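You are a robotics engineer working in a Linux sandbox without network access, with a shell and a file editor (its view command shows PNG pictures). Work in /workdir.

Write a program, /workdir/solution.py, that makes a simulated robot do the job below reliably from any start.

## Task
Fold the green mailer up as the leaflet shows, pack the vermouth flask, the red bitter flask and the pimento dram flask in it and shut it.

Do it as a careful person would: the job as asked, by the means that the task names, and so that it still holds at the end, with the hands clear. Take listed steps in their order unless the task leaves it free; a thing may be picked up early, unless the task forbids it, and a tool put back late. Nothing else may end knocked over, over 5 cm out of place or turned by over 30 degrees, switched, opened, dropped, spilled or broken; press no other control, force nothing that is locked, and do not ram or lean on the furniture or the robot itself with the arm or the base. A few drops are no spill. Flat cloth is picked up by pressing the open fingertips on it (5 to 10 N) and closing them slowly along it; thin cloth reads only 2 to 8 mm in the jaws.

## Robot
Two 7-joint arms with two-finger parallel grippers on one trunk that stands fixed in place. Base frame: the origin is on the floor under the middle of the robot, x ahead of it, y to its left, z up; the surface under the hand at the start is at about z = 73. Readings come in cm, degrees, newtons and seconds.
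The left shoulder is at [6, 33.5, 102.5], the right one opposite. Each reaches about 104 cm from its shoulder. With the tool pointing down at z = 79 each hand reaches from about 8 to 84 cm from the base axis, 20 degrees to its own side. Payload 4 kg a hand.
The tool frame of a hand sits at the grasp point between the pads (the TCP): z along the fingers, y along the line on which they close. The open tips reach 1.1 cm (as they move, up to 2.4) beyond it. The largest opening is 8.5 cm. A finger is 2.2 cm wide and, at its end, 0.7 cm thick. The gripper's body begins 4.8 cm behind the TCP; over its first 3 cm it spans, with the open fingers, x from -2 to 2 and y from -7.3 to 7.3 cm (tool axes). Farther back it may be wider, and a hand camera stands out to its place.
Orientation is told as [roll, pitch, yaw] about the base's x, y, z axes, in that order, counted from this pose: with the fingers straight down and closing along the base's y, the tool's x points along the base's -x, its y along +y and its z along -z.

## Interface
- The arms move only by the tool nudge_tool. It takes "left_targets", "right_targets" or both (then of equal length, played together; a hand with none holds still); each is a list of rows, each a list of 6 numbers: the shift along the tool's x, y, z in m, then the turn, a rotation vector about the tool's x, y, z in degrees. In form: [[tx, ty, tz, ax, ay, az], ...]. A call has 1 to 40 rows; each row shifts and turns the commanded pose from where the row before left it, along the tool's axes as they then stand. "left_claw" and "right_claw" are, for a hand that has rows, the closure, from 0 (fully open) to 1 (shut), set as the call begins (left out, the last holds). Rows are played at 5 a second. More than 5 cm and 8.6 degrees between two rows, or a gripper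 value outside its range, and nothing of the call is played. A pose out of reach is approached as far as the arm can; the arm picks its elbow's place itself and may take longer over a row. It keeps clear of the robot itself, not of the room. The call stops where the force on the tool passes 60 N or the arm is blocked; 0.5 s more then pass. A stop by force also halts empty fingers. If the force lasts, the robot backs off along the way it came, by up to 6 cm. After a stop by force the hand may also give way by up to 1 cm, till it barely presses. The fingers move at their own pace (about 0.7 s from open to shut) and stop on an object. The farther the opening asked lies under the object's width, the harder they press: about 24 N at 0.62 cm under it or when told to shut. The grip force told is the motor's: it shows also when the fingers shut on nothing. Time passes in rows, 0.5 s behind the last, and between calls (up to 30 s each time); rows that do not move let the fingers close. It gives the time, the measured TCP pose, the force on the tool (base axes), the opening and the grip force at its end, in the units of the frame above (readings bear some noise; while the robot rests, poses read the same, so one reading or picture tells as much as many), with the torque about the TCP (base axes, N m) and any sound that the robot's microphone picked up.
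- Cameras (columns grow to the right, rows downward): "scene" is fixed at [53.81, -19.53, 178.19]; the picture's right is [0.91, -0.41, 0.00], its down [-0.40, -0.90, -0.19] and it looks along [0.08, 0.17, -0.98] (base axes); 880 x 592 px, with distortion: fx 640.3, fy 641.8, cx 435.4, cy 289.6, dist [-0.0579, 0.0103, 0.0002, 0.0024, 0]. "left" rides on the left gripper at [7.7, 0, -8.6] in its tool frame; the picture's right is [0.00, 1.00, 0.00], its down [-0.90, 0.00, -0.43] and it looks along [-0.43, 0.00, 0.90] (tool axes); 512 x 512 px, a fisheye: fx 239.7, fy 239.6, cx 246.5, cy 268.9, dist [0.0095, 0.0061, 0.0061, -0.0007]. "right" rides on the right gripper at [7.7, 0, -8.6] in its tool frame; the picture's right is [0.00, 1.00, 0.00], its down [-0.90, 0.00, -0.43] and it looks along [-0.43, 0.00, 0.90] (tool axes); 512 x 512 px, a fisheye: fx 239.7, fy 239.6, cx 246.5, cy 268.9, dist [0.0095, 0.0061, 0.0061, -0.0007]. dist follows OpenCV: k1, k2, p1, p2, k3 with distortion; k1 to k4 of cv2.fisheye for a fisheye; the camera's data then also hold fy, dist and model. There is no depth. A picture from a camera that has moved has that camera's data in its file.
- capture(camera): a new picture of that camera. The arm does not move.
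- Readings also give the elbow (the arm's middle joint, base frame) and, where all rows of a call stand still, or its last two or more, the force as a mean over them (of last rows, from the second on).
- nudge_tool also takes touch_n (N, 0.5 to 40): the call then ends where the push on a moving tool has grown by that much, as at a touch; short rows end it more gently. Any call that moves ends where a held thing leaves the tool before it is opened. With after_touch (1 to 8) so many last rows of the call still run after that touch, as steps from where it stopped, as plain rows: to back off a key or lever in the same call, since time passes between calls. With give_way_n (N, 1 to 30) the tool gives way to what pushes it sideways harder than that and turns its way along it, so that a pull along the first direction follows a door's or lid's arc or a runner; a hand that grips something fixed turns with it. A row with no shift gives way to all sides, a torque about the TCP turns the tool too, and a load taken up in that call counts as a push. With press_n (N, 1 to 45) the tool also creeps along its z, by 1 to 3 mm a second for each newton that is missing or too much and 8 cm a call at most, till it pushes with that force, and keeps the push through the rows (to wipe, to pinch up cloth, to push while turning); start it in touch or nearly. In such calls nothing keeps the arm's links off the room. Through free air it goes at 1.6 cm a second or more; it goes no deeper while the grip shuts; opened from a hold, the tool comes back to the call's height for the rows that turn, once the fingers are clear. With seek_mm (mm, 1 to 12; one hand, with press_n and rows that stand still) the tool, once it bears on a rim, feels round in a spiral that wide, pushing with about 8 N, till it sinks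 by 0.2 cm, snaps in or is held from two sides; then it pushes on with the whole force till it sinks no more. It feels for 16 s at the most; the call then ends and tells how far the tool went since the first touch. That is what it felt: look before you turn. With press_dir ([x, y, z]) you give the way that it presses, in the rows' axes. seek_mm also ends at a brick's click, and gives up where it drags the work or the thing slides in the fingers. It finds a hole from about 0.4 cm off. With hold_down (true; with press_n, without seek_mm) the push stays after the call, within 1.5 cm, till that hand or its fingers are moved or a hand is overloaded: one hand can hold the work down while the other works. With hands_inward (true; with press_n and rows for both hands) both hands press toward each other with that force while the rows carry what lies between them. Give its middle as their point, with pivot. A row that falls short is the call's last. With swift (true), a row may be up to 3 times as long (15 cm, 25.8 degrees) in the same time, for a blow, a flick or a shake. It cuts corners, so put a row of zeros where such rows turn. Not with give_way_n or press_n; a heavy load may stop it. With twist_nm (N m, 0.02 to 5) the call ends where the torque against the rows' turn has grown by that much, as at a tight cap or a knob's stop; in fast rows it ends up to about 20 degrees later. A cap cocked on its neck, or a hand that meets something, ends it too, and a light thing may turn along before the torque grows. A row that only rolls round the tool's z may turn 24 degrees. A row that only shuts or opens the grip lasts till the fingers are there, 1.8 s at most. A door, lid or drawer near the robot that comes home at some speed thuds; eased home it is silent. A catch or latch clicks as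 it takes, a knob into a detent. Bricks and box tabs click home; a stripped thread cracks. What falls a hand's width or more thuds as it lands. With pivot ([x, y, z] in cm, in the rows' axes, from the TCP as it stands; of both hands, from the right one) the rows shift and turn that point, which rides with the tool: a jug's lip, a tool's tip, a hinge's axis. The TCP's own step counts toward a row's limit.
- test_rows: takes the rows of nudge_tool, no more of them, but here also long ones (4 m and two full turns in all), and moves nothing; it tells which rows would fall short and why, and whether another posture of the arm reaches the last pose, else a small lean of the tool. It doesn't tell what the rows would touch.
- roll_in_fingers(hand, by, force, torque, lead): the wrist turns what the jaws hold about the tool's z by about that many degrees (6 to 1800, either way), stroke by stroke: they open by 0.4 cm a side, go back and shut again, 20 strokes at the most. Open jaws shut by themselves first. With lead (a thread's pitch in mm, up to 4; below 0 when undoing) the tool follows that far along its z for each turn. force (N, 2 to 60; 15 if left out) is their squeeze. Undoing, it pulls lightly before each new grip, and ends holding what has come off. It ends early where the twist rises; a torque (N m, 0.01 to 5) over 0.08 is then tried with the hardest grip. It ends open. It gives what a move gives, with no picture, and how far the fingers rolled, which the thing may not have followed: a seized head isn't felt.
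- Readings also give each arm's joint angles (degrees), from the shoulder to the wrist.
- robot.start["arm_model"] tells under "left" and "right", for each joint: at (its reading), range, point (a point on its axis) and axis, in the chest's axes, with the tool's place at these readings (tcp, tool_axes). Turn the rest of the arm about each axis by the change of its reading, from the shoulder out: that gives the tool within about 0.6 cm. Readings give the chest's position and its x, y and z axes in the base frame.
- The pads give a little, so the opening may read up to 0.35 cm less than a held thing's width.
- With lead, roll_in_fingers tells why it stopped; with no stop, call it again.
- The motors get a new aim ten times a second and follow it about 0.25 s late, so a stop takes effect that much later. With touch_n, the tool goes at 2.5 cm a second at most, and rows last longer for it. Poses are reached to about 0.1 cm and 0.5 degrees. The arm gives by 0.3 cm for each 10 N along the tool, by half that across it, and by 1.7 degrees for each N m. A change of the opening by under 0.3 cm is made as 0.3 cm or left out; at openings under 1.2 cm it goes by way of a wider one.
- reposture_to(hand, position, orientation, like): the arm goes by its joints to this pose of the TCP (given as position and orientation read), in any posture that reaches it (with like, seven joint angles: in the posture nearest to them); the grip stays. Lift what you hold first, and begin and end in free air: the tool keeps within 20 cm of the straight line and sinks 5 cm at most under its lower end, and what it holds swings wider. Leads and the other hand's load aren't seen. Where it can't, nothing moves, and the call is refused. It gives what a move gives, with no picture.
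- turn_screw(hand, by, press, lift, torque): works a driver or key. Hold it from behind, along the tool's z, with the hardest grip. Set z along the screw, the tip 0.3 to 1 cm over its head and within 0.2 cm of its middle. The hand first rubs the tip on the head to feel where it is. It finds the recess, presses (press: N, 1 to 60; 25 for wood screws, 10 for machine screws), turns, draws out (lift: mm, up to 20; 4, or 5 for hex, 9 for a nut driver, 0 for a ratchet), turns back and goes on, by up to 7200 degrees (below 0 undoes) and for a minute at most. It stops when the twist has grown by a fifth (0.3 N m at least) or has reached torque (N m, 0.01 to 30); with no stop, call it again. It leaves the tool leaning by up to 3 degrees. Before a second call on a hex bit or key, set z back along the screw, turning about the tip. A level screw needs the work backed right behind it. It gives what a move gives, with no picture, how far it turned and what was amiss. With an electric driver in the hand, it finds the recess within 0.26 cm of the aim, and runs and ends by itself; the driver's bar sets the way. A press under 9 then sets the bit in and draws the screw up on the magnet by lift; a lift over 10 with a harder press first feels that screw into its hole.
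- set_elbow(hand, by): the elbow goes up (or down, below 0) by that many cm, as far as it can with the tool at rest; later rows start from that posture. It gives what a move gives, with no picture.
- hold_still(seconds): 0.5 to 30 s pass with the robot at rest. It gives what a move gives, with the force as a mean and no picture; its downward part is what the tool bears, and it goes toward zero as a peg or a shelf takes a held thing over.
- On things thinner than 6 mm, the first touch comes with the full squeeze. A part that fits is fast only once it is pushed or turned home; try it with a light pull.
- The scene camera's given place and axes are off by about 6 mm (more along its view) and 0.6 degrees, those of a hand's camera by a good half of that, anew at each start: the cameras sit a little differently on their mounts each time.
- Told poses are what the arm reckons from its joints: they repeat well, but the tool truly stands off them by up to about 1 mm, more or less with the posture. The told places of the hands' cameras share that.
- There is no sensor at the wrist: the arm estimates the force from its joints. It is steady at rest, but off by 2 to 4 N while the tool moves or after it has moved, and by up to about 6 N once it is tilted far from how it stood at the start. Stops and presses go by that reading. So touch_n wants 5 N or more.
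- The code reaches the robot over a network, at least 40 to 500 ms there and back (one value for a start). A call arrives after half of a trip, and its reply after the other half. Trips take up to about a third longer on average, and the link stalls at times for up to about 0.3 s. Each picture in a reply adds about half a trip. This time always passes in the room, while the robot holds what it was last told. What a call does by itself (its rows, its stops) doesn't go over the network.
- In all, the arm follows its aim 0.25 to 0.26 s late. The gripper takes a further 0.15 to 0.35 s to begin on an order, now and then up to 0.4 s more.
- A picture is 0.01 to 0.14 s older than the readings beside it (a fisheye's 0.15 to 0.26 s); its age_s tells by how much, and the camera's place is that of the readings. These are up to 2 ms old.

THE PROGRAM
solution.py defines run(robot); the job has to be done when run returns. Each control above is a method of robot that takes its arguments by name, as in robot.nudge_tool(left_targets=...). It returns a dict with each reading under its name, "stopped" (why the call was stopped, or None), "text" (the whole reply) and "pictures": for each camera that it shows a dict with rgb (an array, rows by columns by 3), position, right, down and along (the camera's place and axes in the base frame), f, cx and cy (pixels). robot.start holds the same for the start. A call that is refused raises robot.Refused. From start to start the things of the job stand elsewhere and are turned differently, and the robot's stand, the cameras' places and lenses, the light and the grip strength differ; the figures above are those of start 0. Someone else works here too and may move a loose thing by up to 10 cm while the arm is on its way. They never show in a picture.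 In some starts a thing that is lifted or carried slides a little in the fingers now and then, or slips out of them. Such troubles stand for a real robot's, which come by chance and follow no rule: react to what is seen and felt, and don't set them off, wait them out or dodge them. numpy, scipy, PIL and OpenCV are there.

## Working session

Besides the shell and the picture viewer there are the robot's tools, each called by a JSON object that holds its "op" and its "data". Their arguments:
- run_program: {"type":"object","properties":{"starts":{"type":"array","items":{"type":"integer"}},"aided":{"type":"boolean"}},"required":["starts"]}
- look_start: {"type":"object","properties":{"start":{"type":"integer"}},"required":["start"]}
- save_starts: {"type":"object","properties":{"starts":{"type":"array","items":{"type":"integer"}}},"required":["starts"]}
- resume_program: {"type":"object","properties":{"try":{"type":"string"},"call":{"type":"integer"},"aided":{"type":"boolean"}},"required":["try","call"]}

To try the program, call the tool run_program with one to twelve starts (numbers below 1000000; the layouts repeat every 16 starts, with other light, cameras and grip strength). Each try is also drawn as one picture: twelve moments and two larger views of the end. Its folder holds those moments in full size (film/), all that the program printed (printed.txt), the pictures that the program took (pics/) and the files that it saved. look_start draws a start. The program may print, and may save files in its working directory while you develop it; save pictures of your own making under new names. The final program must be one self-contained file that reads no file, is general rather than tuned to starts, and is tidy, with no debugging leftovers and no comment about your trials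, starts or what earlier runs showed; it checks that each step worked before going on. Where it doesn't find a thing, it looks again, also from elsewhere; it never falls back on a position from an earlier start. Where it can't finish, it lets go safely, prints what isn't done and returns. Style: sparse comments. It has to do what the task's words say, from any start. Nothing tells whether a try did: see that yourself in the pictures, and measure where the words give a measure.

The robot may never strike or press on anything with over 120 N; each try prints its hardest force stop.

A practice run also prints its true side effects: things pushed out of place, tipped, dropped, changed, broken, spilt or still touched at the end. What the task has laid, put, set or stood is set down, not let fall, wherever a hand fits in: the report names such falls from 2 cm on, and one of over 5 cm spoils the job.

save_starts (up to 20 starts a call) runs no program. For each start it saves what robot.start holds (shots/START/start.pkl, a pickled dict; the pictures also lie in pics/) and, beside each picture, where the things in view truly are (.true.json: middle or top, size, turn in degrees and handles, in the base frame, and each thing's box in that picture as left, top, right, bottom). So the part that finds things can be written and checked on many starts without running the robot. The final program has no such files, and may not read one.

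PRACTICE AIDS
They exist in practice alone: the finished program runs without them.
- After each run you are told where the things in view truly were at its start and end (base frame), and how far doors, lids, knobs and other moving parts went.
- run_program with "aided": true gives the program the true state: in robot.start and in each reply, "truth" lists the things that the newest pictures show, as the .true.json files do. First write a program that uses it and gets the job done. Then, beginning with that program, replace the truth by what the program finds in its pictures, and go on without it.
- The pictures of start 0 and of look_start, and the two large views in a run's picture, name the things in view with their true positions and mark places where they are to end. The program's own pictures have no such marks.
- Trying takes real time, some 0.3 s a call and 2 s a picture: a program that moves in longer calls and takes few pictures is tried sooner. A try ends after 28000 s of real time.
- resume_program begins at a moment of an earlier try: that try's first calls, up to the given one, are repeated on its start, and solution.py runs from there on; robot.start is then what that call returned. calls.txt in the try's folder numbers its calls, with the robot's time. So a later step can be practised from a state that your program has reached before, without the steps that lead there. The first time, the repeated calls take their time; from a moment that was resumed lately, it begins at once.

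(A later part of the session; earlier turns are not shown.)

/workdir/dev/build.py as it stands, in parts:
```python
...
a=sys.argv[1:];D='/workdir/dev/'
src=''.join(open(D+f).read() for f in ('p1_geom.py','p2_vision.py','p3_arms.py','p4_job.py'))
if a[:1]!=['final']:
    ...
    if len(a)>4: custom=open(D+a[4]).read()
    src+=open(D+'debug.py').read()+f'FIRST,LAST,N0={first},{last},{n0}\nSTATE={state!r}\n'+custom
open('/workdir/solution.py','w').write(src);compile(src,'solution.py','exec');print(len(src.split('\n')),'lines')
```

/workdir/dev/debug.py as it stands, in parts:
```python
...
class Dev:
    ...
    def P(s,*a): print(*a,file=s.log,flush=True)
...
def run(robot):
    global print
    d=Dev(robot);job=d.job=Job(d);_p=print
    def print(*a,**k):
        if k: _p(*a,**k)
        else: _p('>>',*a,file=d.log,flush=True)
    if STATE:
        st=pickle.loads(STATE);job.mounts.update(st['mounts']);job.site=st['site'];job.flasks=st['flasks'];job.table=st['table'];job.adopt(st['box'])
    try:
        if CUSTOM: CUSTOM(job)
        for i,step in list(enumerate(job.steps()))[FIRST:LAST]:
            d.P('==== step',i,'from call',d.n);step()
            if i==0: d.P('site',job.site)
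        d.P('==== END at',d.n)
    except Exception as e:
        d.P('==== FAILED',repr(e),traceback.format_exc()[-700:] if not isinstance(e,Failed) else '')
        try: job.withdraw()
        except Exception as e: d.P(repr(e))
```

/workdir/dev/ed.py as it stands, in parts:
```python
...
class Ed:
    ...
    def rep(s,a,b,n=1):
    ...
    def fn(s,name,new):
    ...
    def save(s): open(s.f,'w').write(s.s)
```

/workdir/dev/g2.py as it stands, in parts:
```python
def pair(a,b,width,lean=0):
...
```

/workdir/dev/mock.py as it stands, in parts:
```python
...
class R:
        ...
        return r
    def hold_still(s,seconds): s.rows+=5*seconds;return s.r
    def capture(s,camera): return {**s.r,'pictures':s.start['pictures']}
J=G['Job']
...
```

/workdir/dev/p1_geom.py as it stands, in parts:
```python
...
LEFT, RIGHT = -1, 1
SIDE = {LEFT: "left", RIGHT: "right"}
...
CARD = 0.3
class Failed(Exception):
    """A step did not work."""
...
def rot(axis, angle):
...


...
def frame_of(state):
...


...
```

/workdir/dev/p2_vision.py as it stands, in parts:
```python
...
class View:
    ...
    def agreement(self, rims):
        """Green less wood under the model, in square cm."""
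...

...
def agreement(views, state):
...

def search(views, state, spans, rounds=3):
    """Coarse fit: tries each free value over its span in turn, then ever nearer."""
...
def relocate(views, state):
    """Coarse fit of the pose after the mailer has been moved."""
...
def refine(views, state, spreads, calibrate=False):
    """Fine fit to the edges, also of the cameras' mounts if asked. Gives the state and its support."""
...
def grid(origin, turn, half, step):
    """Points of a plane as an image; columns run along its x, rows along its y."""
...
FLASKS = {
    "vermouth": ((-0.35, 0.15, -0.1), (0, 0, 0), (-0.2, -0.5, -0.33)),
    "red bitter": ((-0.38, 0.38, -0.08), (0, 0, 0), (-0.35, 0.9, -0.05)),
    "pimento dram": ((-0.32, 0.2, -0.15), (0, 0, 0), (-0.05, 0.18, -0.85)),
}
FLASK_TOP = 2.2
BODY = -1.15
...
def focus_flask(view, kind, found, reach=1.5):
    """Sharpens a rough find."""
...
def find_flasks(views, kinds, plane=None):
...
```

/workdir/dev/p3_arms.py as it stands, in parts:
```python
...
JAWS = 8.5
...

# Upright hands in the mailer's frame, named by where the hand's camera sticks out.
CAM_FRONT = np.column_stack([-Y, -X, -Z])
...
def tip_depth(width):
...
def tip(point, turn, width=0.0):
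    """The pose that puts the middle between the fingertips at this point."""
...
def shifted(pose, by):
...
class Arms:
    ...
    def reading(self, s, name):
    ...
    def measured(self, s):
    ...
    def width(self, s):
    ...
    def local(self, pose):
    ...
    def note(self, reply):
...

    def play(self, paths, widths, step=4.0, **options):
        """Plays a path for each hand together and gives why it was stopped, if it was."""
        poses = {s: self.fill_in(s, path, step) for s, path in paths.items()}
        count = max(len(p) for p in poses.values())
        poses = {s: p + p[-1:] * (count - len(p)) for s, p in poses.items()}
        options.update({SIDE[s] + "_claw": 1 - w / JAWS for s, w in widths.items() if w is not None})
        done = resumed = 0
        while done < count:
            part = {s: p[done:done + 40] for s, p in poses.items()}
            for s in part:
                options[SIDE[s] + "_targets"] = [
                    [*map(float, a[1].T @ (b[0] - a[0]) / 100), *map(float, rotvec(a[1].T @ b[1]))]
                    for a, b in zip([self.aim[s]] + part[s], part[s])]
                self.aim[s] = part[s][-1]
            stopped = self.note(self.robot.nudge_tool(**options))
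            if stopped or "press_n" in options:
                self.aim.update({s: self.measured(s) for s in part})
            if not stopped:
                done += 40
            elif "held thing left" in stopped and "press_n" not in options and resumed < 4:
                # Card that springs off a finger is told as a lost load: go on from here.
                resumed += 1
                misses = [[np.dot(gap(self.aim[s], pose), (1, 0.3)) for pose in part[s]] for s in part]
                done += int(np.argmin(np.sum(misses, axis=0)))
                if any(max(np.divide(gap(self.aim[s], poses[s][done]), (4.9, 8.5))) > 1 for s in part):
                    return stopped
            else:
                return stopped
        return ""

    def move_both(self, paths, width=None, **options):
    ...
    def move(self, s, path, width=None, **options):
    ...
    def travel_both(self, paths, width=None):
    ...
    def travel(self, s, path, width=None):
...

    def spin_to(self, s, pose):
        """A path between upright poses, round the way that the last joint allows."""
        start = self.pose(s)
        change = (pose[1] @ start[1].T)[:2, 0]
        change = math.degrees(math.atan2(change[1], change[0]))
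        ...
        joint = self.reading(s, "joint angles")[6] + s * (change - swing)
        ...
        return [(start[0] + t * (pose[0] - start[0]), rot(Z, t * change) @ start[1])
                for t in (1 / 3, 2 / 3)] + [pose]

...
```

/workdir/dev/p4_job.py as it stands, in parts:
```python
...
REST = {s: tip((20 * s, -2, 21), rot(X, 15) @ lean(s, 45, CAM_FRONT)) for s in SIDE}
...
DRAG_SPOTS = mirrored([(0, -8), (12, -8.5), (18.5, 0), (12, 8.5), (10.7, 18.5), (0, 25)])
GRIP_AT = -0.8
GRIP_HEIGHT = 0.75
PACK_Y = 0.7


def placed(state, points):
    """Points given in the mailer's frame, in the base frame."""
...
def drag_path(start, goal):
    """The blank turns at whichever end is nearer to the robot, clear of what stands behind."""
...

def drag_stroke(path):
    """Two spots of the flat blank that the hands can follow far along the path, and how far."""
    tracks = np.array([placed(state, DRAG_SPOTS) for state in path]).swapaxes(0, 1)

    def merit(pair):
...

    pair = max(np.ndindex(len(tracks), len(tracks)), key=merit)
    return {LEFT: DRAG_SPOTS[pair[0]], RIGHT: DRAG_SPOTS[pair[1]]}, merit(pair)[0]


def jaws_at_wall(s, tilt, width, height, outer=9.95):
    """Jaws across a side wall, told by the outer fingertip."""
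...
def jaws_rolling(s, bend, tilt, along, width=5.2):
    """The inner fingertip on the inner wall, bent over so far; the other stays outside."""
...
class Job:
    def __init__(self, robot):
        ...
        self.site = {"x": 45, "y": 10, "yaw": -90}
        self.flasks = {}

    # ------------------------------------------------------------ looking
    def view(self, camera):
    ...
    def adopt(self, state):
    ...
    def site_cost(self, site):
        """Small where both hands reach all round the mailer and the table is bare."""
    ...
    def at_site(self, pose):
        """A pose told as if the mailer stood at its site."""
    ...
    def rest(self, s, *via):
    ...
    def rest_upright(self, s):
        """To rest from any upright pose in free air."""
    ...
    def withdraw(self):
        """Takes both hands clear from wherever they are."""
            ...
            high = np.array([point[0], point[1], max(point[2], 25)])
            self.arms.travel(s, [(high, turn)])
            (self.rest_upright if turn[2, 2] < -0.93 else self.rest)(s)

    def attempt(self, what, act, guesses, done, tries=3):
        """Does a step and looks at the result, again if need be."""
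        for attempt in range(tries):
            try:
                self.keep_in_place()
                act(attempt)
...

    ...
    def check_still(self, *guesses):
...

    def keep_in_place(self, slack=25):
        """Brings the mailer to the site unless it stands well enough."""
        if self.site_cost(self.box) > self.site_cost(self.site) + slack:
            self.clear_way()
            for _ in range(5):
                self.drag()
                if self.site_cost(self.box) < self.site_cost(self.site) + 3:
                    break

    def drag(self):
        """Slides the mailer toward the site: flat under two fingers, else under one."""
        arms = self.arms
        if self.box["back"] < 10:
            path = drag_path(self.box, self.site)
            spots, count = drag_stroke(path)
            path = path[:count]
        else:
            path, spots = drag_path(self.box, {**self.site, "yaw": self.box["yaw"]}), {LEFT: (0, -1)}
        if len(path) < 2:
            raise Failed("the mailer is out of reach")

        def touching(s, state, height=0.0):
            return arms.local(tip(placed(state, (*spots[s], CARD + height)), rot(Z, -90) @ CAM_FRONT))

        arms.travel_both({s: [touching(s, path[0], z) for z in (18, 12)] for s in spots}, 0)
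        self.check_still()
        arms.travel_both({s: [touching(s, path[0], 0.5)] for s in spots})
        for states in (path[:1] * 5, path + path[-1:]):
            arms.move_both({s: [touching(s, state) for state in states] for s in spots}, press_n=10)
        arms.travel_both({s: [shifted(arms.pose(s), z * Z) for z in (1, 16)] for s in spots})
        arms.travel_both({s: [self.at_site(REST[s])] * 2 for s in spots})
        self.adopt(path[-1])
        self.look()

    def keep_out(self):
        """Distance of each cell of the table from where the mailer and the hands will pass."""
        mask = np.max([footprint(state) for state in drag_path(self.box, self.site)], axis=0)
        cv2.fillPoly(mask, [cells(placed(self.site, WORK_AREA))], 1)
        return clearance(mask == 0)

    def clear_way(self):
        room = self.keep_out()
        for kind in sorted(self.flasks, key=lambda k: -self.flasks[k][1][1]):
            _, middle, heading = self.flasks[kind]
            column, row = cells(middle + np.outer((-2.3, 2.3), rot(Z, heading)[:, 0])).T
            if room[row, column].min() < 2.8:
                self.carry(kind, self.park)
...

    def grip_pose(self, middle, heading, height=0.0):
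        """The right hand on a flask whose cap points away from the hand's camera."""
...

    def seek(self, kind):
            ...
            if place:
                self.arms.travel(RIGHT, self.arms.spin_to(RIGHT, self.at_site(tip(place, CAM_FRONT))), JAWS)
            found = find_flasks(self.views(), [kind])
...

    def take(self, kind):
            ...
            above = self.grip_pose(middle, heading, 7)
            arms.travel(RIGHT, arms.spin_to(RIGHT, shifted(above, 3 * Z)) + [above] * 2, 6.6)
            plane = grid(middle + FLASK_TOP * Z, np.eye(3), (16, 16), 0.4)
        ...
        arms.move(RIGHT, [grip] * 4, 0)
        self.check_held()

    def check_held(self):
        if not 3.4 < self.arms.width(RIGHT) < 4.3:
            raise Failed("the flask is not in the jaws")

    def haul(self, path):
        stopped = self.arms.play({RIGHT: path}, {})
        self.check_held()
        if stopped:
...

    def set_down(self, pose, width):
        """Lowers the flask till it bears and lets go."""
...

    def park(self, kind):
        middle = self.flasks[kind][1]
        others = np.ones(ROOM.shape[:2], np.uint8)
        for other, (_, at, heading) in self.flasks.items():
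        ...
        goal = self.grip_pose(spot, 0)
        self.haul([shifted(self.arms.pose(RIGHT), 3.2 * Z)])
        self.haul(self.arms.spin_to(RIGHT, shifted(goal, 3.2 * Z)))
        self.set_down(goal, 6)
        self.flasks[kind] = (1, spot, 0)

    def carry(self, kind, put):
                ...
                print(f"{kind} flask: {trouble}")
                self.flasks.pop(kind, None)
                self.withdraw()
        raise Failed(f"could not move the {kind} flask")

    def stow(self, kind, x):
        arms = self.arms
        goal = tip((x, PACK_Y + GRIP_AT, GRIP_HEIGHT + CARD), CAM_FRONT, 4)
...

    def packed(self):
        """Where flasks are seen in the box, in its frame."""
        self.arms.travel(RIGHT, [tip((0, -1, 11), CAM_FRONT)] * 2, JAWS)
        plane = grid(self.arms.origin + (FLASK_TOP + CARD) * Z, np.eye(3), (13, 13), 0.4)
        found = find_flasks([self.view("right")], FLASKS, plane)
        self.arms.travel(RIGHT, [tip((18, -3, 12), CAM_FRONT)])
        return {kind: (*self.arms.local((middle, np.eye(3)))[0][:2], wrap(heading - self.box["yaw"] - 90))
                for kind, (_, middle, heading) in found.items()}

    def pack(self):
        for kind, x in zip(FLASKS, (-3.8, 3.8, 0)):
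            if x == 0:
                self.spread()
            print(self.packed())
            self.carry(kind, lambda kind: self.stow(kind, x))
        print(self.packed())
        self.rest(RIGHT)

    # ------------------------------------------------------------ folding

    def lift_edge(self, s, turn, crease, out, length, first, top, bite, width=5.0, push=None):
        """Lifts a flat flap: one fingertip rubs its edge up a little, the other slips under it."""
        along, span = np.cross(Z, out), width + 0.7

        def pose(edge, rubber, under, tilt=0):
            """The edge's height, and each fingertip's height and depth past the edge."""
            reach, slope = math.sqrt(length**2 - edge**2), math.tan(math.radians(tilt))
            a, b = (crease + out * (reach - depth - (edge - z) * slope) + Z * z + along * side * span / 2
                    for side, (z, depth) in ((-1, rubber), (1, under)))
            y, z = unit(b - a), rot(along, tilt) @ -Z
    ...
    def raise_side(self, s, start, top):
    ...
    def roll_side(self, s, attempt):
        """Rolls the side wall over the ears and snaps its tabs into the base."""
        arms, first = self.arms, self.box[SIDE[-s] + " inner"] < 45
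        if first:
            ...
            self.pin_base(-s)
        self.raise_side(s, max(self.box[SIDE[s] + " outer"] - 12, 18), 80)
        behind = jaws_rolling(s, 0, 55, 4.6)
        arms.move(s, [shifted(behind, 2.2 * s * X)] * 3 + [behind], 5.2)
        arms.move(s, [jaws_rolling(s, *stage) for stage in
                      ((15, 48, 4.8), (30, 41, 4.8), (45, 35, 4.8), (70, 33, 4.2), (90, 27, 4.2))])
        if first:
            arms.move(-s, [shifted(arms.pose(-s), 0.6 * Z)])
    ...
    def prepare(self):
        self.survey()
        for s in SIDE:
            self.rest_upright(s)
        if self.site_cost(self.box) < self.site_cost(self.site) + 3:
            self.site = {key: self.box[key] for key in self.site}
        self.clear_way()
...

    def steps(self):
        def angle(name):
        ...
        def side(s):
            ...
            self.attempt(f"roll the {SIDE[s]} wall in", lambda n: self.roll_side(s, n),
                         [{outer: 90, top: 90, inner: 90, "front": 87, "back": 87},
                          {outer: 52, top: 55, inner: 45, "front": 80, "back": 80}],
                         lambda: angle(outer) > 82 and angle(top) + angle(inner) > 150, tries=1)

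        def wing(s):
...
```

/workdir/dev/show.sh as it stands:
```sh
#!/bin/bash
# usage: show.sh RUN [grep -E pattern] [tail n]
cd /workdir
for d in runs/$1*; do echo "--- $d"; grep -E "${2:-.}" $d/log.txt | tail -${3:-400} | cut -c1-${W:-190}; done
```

```bash
cd /workdir/dev
python3 - <<'E'
from ed import Ed
e=Ed('p3_arms.py')
e.rep('''# Upright hands''','''POSTURE = [-10, 25, -45, 85, 18, 78, 145]

# Upright hands''')
e.rep('''def play(self, paths, widths, step=4.0, **options):''','''def play(self, paths, widths, step=4.0, resumes=4, **options):''')
e.rep("done = resumed = 0","done = 0").rep("and resumed < 4:","and resumes:").rep("resumed += 1","resumes -= 1")
e.rep('''    def spin_to(''','''    def reposture(self, s):
        """Brings the arm, high over the table, into the posture that all paths reckon with."""
        place = np.array([42.0, -26.0 * s, 108.0])
        self.play({s: [self.local((place, self.aim[s][1]))]}, {})
        try:
            self.note(self.robot.reposture_to(hand=SIDE[s], position=place.tolist(),
                                              orientation=[0, 0, 0], like=POSTURE))
        except self.robot.Refused as refusal:
            print(refusal)
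        self.aim[s] = self.measured(s)

    def spin_to(''')
e.rep("for t in (1 / 3, 2 / 3)] + [pose]","for t in (0.2, 0.4, 0.6, 0.8)] + [pose]")
e.save()

e=Ed('p4_job.py')
e.rep("PACK_Y = 0.7\n","PACK_Y = 0.7\nCLEAR_OF_LID = 26.5\nLOW, OVER_WALLS = 3.2, 7.0\n")
e.rep("def drag_stroke(path):","def drag_stroke(path, spots):").rep("placed(state, DRAG_SPOTS) for state","placed(state, spots) for state")
e.rep("return {LEFT: DRAG_SPOTS[pair[0]], RIGHT: DRAG_SPOTS[pair[1]]}, merit(pair)[0]","return {LEFT: spots[pair[0]], RIGHT: spots[pair[1]]}, path[:merit(pair)[0]]")
e.rep('"""Two spots of the flat blank that the hands can follow far along the path, and how far."""','"""The two spots that the hands can follow farthest along the path, and that part of it."""')
e.rep("        self.flasks = {}\n","        self.flasks, self.seen = {}, []\n")
e.fn('look','''
    def rolled(self):
        return [s for s in SIDE if self.box[SIDE[s] + " inner"] > 80]

    def look(self, *guesses):
        """Updates the mailer's pose and creases and gives how far it has moved."""
        views, before = self.views(), self.box
        names = {name for guess in guesses for name in guess if not name.endswith(("top", "inner"))}
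        springy = ["lid"] if self.rolled() else ["front", "back", "lid"] if before["back"] > 40 else []
        spreads = {"x": 1, "y": 1, "yaw": 3, **dict.fromkeys(springy, 4), **dict.fromkeys(sorted(names), 6)}
        start = before
        for _ in range(2):
            states = [search(views, {**start, **guess}, dict.fromkeys(sorted(names), 25))
                      for guess in (*guesses, {})]
            state, support = refine(views, max(states, key=lambda s: agreement(views, s)), spreads)
            if support > 0.8:
                break
            start = relocate(views, state)
        self.support = support
        if support < 0.55:
            raise Failed("the mailer is not seen as expected")
        self.adopt(state)
        self.seen = views
        return math.hypot(state["x"] - before["x"], state["y"] - before["y"])

    def watch_flasks(self):
        lost = [kind for kind, found in self.flasks.items()
                if all(focus_flask(view, kind, found)[0] < 0.7 for view in self.seen)]
        if lost:
            self.flasks.update(find_flasks(self.seen, lost))
''')
e.rep('''            (self.rest_upright if turn[2, 2] < -0.93 else self.rest)(s)
''','''            try:
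                (self.rest_upright if turn[2, 2] < -0.93 else self.rest)(s)
            except Failed:
                self.arms.reposture(s)
                self.rest_upright(s)
''')
e.rep("            self.arms.travel(s, [(high, turn)])\n","            self.arms.play({s: [(high, turn)]}, {})\n            self.arms.aim[s] = self.arms.measured(s)\n")
e.fn('keep_in_place','''
    def keep_in_place(self, slack=25):
        """Clears the work area and brings the mailer to the site unless it stands well enough."""
        self.watch_flasks()
        self.clear_way()
        for _ in range(5):
            if self.site_cost(self.box) < self.site_cost(self.site) + slack:
                break
            slack = 3
            try:
                (self.drag_by_wall if self.rolled() else self.drag)()
            except Failed as trouble:
                print(f"move the mailer: {trouble}")
                self.withdraw()
            self.look()
''')
e.fn('drag','''
    def drag(self):
        """Slides the mailer toward the site under a finger of each hand."""
        arms, spots = self.arms, DRAG_SPOTS
        if self.box["back"] > 10:
            spots = [(18.5 * s, 0) if self.box[SIDE[s] + " outer"] < 10 else (5 * s, -1) for s in SIDE]
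        spots, path = drag_stroke(drag_path(self.box, self.site), spots)
        if len(path) < 2:
            raise Failed("the mailer is out of reach")

        def touching(s, state, height=0.0):
            return arms.local(tip(placed(state, (*spots[s], CARD + height)), rot(Z, -90) @ CAM_FRONT))

        arms.travel_both({s: [touching(s, path[0], z) for z in (22, 12)] for s in SIDE}, 0)
        self.check_still()
        arms.travel_both({s: [touching(s, path[0], 0.5)] for s in SIDE})
        for states in (path[:1] * 5, path + path[-1:]):
            arms.move_both({s: [touching(s, state) for state in states] for s in SIDE}, press_n=10)
        self.adopt(path[-1])
        arms.travel_both({s: [shifted(arms.pose(s), z * Z) for z in (1, 18)] for s in SIDE})
        arms.travel_both({s: [self.at_site(REST[s])] * 2 for s in SIDE})

    def drag_by_wall(self):
        """Slides the box to the site by a finished side wall."""
        arms, s = self.arms, self.rolled()[0]
        path = drag_path(self.box, self.site)
        point, turn = grip = tip((9.45 * s, -2, 3.6), rot(X, 30) @ CAM_FRONT, 1)
        away = -10 * turn[:, 2]
        arms.travel(s, [shifted(grip, away + 8 * s * X), shifted(grip, away)], 3.4)
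        self.check_still()
        arms.move(s, [grip])
        arms.move(s, [grip] * 4, 0)
        arms.move(s, [arms.local((placed(state, point), frame_of(state)[1] @ turn)) for state in path])
        self.adopt(path[-1])
        arms.move(s, [grip] * 3, 3.4)
        self.rest(s, shifted(grip, away), shifted(grip, away + 8 * s * X))
''')
e.rep('''    def grip_pose(''','''    def route(self, goal):
        """A path for the upright right hand that keeps its camera off the raised lid."""
        path = self.arms.spin_to(RIGHT, goal)
        if self.box["back"] > 40:
            for point, _ in path[:-1]:
                point[0] = max(point[0], CLEAR_OF_LID)
        return path

    def grip_pose(''')
e.rep("self.arms.travel(RIGHT, self.arms.spin_to(RIGHT, self.at_site(tip(place, CAM_FRONT))), JAWS)","self.arms.travel(RIGHT, self.arms.spin_to(RIGHT, self.at_site(tip(place, CAM_FRONT))), JAWS)")
e.rep("arms.travel(RIGHT, arms.spin_to(RIGHT, shifted(above, 3 * Z)) + [above] * 2, 6.6)","arms.travel(RIGHT, self.route(shifted(above, 3 * Z)) + [above] * 2, 6.6)")
e.rep('''        self.check_held()

    def check_held(self):
        if not 3.4 < self.arms.width(RIGHT) < 4.3:
            raise Failed("the flask is not in the jaws")
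''','''        self.check_held()

    def holds_flask(self):
        return 3.4 < self.arms.width(RIGHT) < 4.4 and self.arms.reading(RIGHT, "grasp_force") > 8

    def check_held(self):
        if not self.holds_flask():
            raise Failed("the flask is not in the jaws")
''')
e.rep("stopped = self.arms.play({RIGHT: path}, {})\n        self.check_held()","stopped = self.arms.play({RIGHT: path}, {}, resumes=0)\n        self.check_held()")
e.fn('set_down','''
    def lift_flask(self):
        point, turn = self.arms.pose(RIGHT)
        near_walls = self.box["back"] > 40 and abs(point[0]) < 16 and abs(point[1]) < 12
        height = GRIP_HEIGHT + tip_depth(4) + (OVER_WALLS + CARD if near_walls else LOW)
        self.haul([(np.array([*point[:2], height]), turn)])
        return height - GRIP_HEIGHT - tip_depth(4)

    def set_down(self, pose, width):
        """Lowers the flask from 2 cm above till it bears, and lets go."""
        arms = self.arms
        for force in (6, 14):
            arms.play({RIGHT: [shifted(pose, -0.7 * Z)]}, {}, step=0.4, resumes=0, touch_n=force)
            self.check_held()
            left = arms.pose(RIGHT)[0][2] - pose[0][2]
            if left < 0.5:
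                break
        if left > 1.5:
            raise Failed("something lies under the flask")
        pose = arms.pose(RIGHT)
        arms.move(RIGHT, [pose] * 2, width)
        arms.travel(RIGHT, [shifted(pose, 10 * Z)])
''')
e.rep("        middle = self.flasks[kind][1]\n        others","        middle = self.arms.measured(RIGHT)[0]\n        others")
e.rep('''        self.haul([shifted(self.arms.pose(RIGHT), 3.2 * Z)])
        self.haul(self.arms.spin_to(RIGHT, shifted(goal, 3.2 * Z)))
        self.set_down(goal, 6)
''','''        self.haul(self.route(shifted(goal, self.lift_flask() * Z)) + [shifted(goal, 2 * Z)])
        self.set_down(goal, 6)
''')
e.rep('''                self.flasks.pop(kind, None)
                self.withdraw()
''','''                self.flasks.pop(kind, None)
                if self.holds_flask():
                    self.park(kind)
                self.withdraw()
                self.look()
''')
e.fn('stow','''
    def slid_in_hand(self, kind):
        """How far the held flask sits from its due place, toward its cap."""
        point, turn = self.arms.measured(RIGHT)
        ahead = -turn[:, 0]
        middle = point - GRIP_AT * ahead - (tip_depth(4) + GRIP_HEIGHT) * Z
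        heading = math.degrees(math.atan2(ahead[1], ahead[0]))
        score, seen, _ = focus_flask(self.view("right"), kind, (0, middle, heading), 2)
        return (seen - middle) @ ahead if score > 0.7 else 0.0

    def stow(self, kind, x):
        goal = tip((x, PACK_Y + GRIP_AT, GRIP_HEIGHT + CARD), CAM_FRONT, 4)
        beside = shifted(goal, (CLEAR_OF_LID - x) * X - 2 * Y)
        self.haul(self.route(shifted(beside, (self.lift_flask() - CARD) * Z)))
        self.look()
        goal = shifted(goal, -np.clip(self.slid_in_hand(kind), -0.3, 1.5) * Y)
        self.haul([shifted(goal, (18 - x) * X - 2 * Y + LOW * Z), shifted(goal, (14 - x) * X - Y + OVER_WALLS * Z)]
                  + [shifted(goal, OVER_WALLS * Z)] * 2 + [shifted(goal, 2 * Z)])
        self.set_down(goal, 4.7)
        del self.flasks[kind]
''')
e.fn('spread','''
    def spread(self, x):
        """Pushes two flasks apart to make room for the third."""
        between = tip((x, PACK_Y + BODY, CARD + 0.5), CAM_FRONT)
        self.arms.travel(RIGHT, [shifted(between, 7 * Z), shifted(between, 2.6 * Z)], 0)
        self.arms.move(RIGHT, [between], step=1, touch_n=12)
        self.arms.move(RIGHT, [between] * 4, 5.0)
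        self.arms.travel(RIGHT, [shifted(between, 10 * Z)])
''')
e.fn('packed','''
    def packed(self):
        """Where across the box the flasks lie that are seen on its floor."""
        self.arms.travel(RIGHT, [tip((0, -1, 11), CAM_FRONT)] * 2, JAWS)
        plane = grid(self.arms.origin + (FLASK_TOP + CARD) * Z, np.eye(3), (13, 13), 0.4)
        found = find_flasks([self.view("right")], FLASKS, plane)
        places = {kind: self.arms.local((middle, np.eye(3)))[0] for kind, (_, middle, _) in found.items()}
        return {kind: x for kind, (x, y, _) in places.items() if abs(x) < 7.5 and abs(y) < 4}
''')
e.fn('pack','''
    def pack(self):
        """Lays one flask to each side and the third between them."""
        self.keep_in_place()
        beside = tip((CLEAR_OF_LID, -2, 11), CAM_FRONT)
        self.arms.travel(RIGHT, [tip((18, -3, 14), CAM_FRONT)])
        for _ in range(9):
            inside = self.packed()
            print(inside)
            if len(inside) == len(FLASKS):
                return self.rest(RIGHT, tip((16, -3, 13), CAM_FRONT))
            xs = sorted(inside.values())
            if len(xs) == 2 and xs[1] - xs[0] < 10.8:
                self.spread(np.clip(np.mean(xs), -3, 3))
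                continue
            x = np.mean(xs) if len(xs) == 2 else -3.8 * np.sign(xs[0]) if xs else -3.8
            self.arms.travel(RIGHT, [beside])
            self.carry(next(kind for kind in FLASKS if kind not in inside), lambda kind: self.stow(kind, x))
        raise Failed("could not pack the flasks")
''')
e.rep('''        self.raise_side(s, max(self.box[SIDE[s] + " outer"] - 12, 18), 80)
        behind = jaws_rolling(s, 0, 55, 4.6)
        arms.move(s, [shifted(behind, 2.2 * s * X)] * 3 + [behind], 5.2)
        arms.move(s, [jaws_rolling(s, *stage) for stage in
                      ((15, 48, 4.8), (30, 41, 4.8), (45, 35, 4.8), (70, 33, 4.2), (90, 27, 4.2))])
''','''        start = max(self.box[SIDE[s] + " outer"] - 12, 18)
        stages = [(15, 48, 4.8), (30, 41, 4.8), (45, 35, 4.8), (70, 33, 4.2), (90, 27, 4.2)]
        if self.box[SIDE[s] + " inner"] < 20:
            self.raise_side(s, start, 80)
            behind = jaws_rolling(s, 0, 55, 4.6)
            arms.move(s, [shifted(behind, 2.2 * s * X)] * 3 + [behind], 5.2)
        else:
            # A wall that has sprung back is bent already: the outer finger stands it up again.
            path = [jaws_at_wall(s, 58, 5.2, 4.4 * sin, 9.95 + 4.4 * cos)
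                    for cos, sin in map(cos_sin, np.linspace(min(start, 45), 90, 6))]
            arms.travel(s, [shifted(path[0], 10 * s * X + 3 * Z)], 5.2)
            arms.move(s, path)
            stages = stages[3:]
        arms.move(s, [jaws_rolling(s, *stage) for stage in stages])
''')
e.rep('''arms, first = self.arms, self.box[SIDE[-s] + " inner"] < 45''','''arms, first = self.arms, -s not in self.rolled()''')
e.rep('''                         [{outer: 90, top: 90, inner: 90, "front": 87, "back": 87},
                          {outer: 52, top: 55, inner: 45, "front": 80, "back": 80}],
                         lambda: angle(outer) > 82 and angle(top) + angle(inner) > 150, tries=1)
''','''                         [{outer: 90, top: 90, inner: 90, "back": 88}, {outer: 52, top: 55, inner: 45}],
                         lambda: angle(outer) > 80 and angle(inner) > 80)
            self.box.update({outer: 89.5, "front": 90, "back": 89},
                            **{f"{SIDE[s]} {wall} ear": 90 for wall in ("front", "back")})
''')
e.rep('''        for s in SIDE:
            self.rest_upright(s)
''','''        for s in SIDE:
            self.arms.reposture(s)
            self.rest_upright(s)
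''')
e.rep('''        self.clear_way()
        self.keep_in_place(3)
''','''        self.look()
        self.keep_in_place(3)
''')
e.save()
e=Ed('debug.py')
e.rep("d.P('==== step',i,'from call',d.n);","d.P('==== step',i,'from call',d.n,*[[round(x) for x in job.arms.reading(h,'joint angles')] for h in(-1,1)]);")
e.rep("job.adopt(st['box'])","job.adopt(st['box']);job.seen=[]")
e.save()
e=Ed('mock.py')
e.rep("    def hold_still","    def reposture_to(s,hand,position,orientation,like): s.r={**s.r,hand+'_position':position,hand+'_orientation':orientation,hand+'_joint angles':like};return s.r\n    def hold_still").save()
E
cat > mock_extra.py <<'E'
_p=J.packed;_k=[{},{'vermouth':-3.8},{'vermouth':-3.8,'red bitter':3.8},{'vermouth':-5.9,'red bitter':5.9},dict.fromkeys(G['FLASKS'],0)]
J.packed=lambda s:(_p(s),_k.pop(0))[1]
J.watch_flasks=lambda s:None
E
./build.py 0 99; python3 mock.py 4; grep -A12 -E "FAILED|END" /tmp/log.txt | cut -c1-200; grep ">>" /tmp/log.txt | head
```

```text
1491 lines
288 calls 695.2
==== END at 320
>> {}
>> {'vermouth': -3.8}
>> {'vermouth': -3.8, 'red bitter': 3.8}
>> {'vermouth': -5.9, 'red bitter': 5.9}
>> {'vermouth': 0, 'red bitter': 0, 'pimento dram': 0}
```

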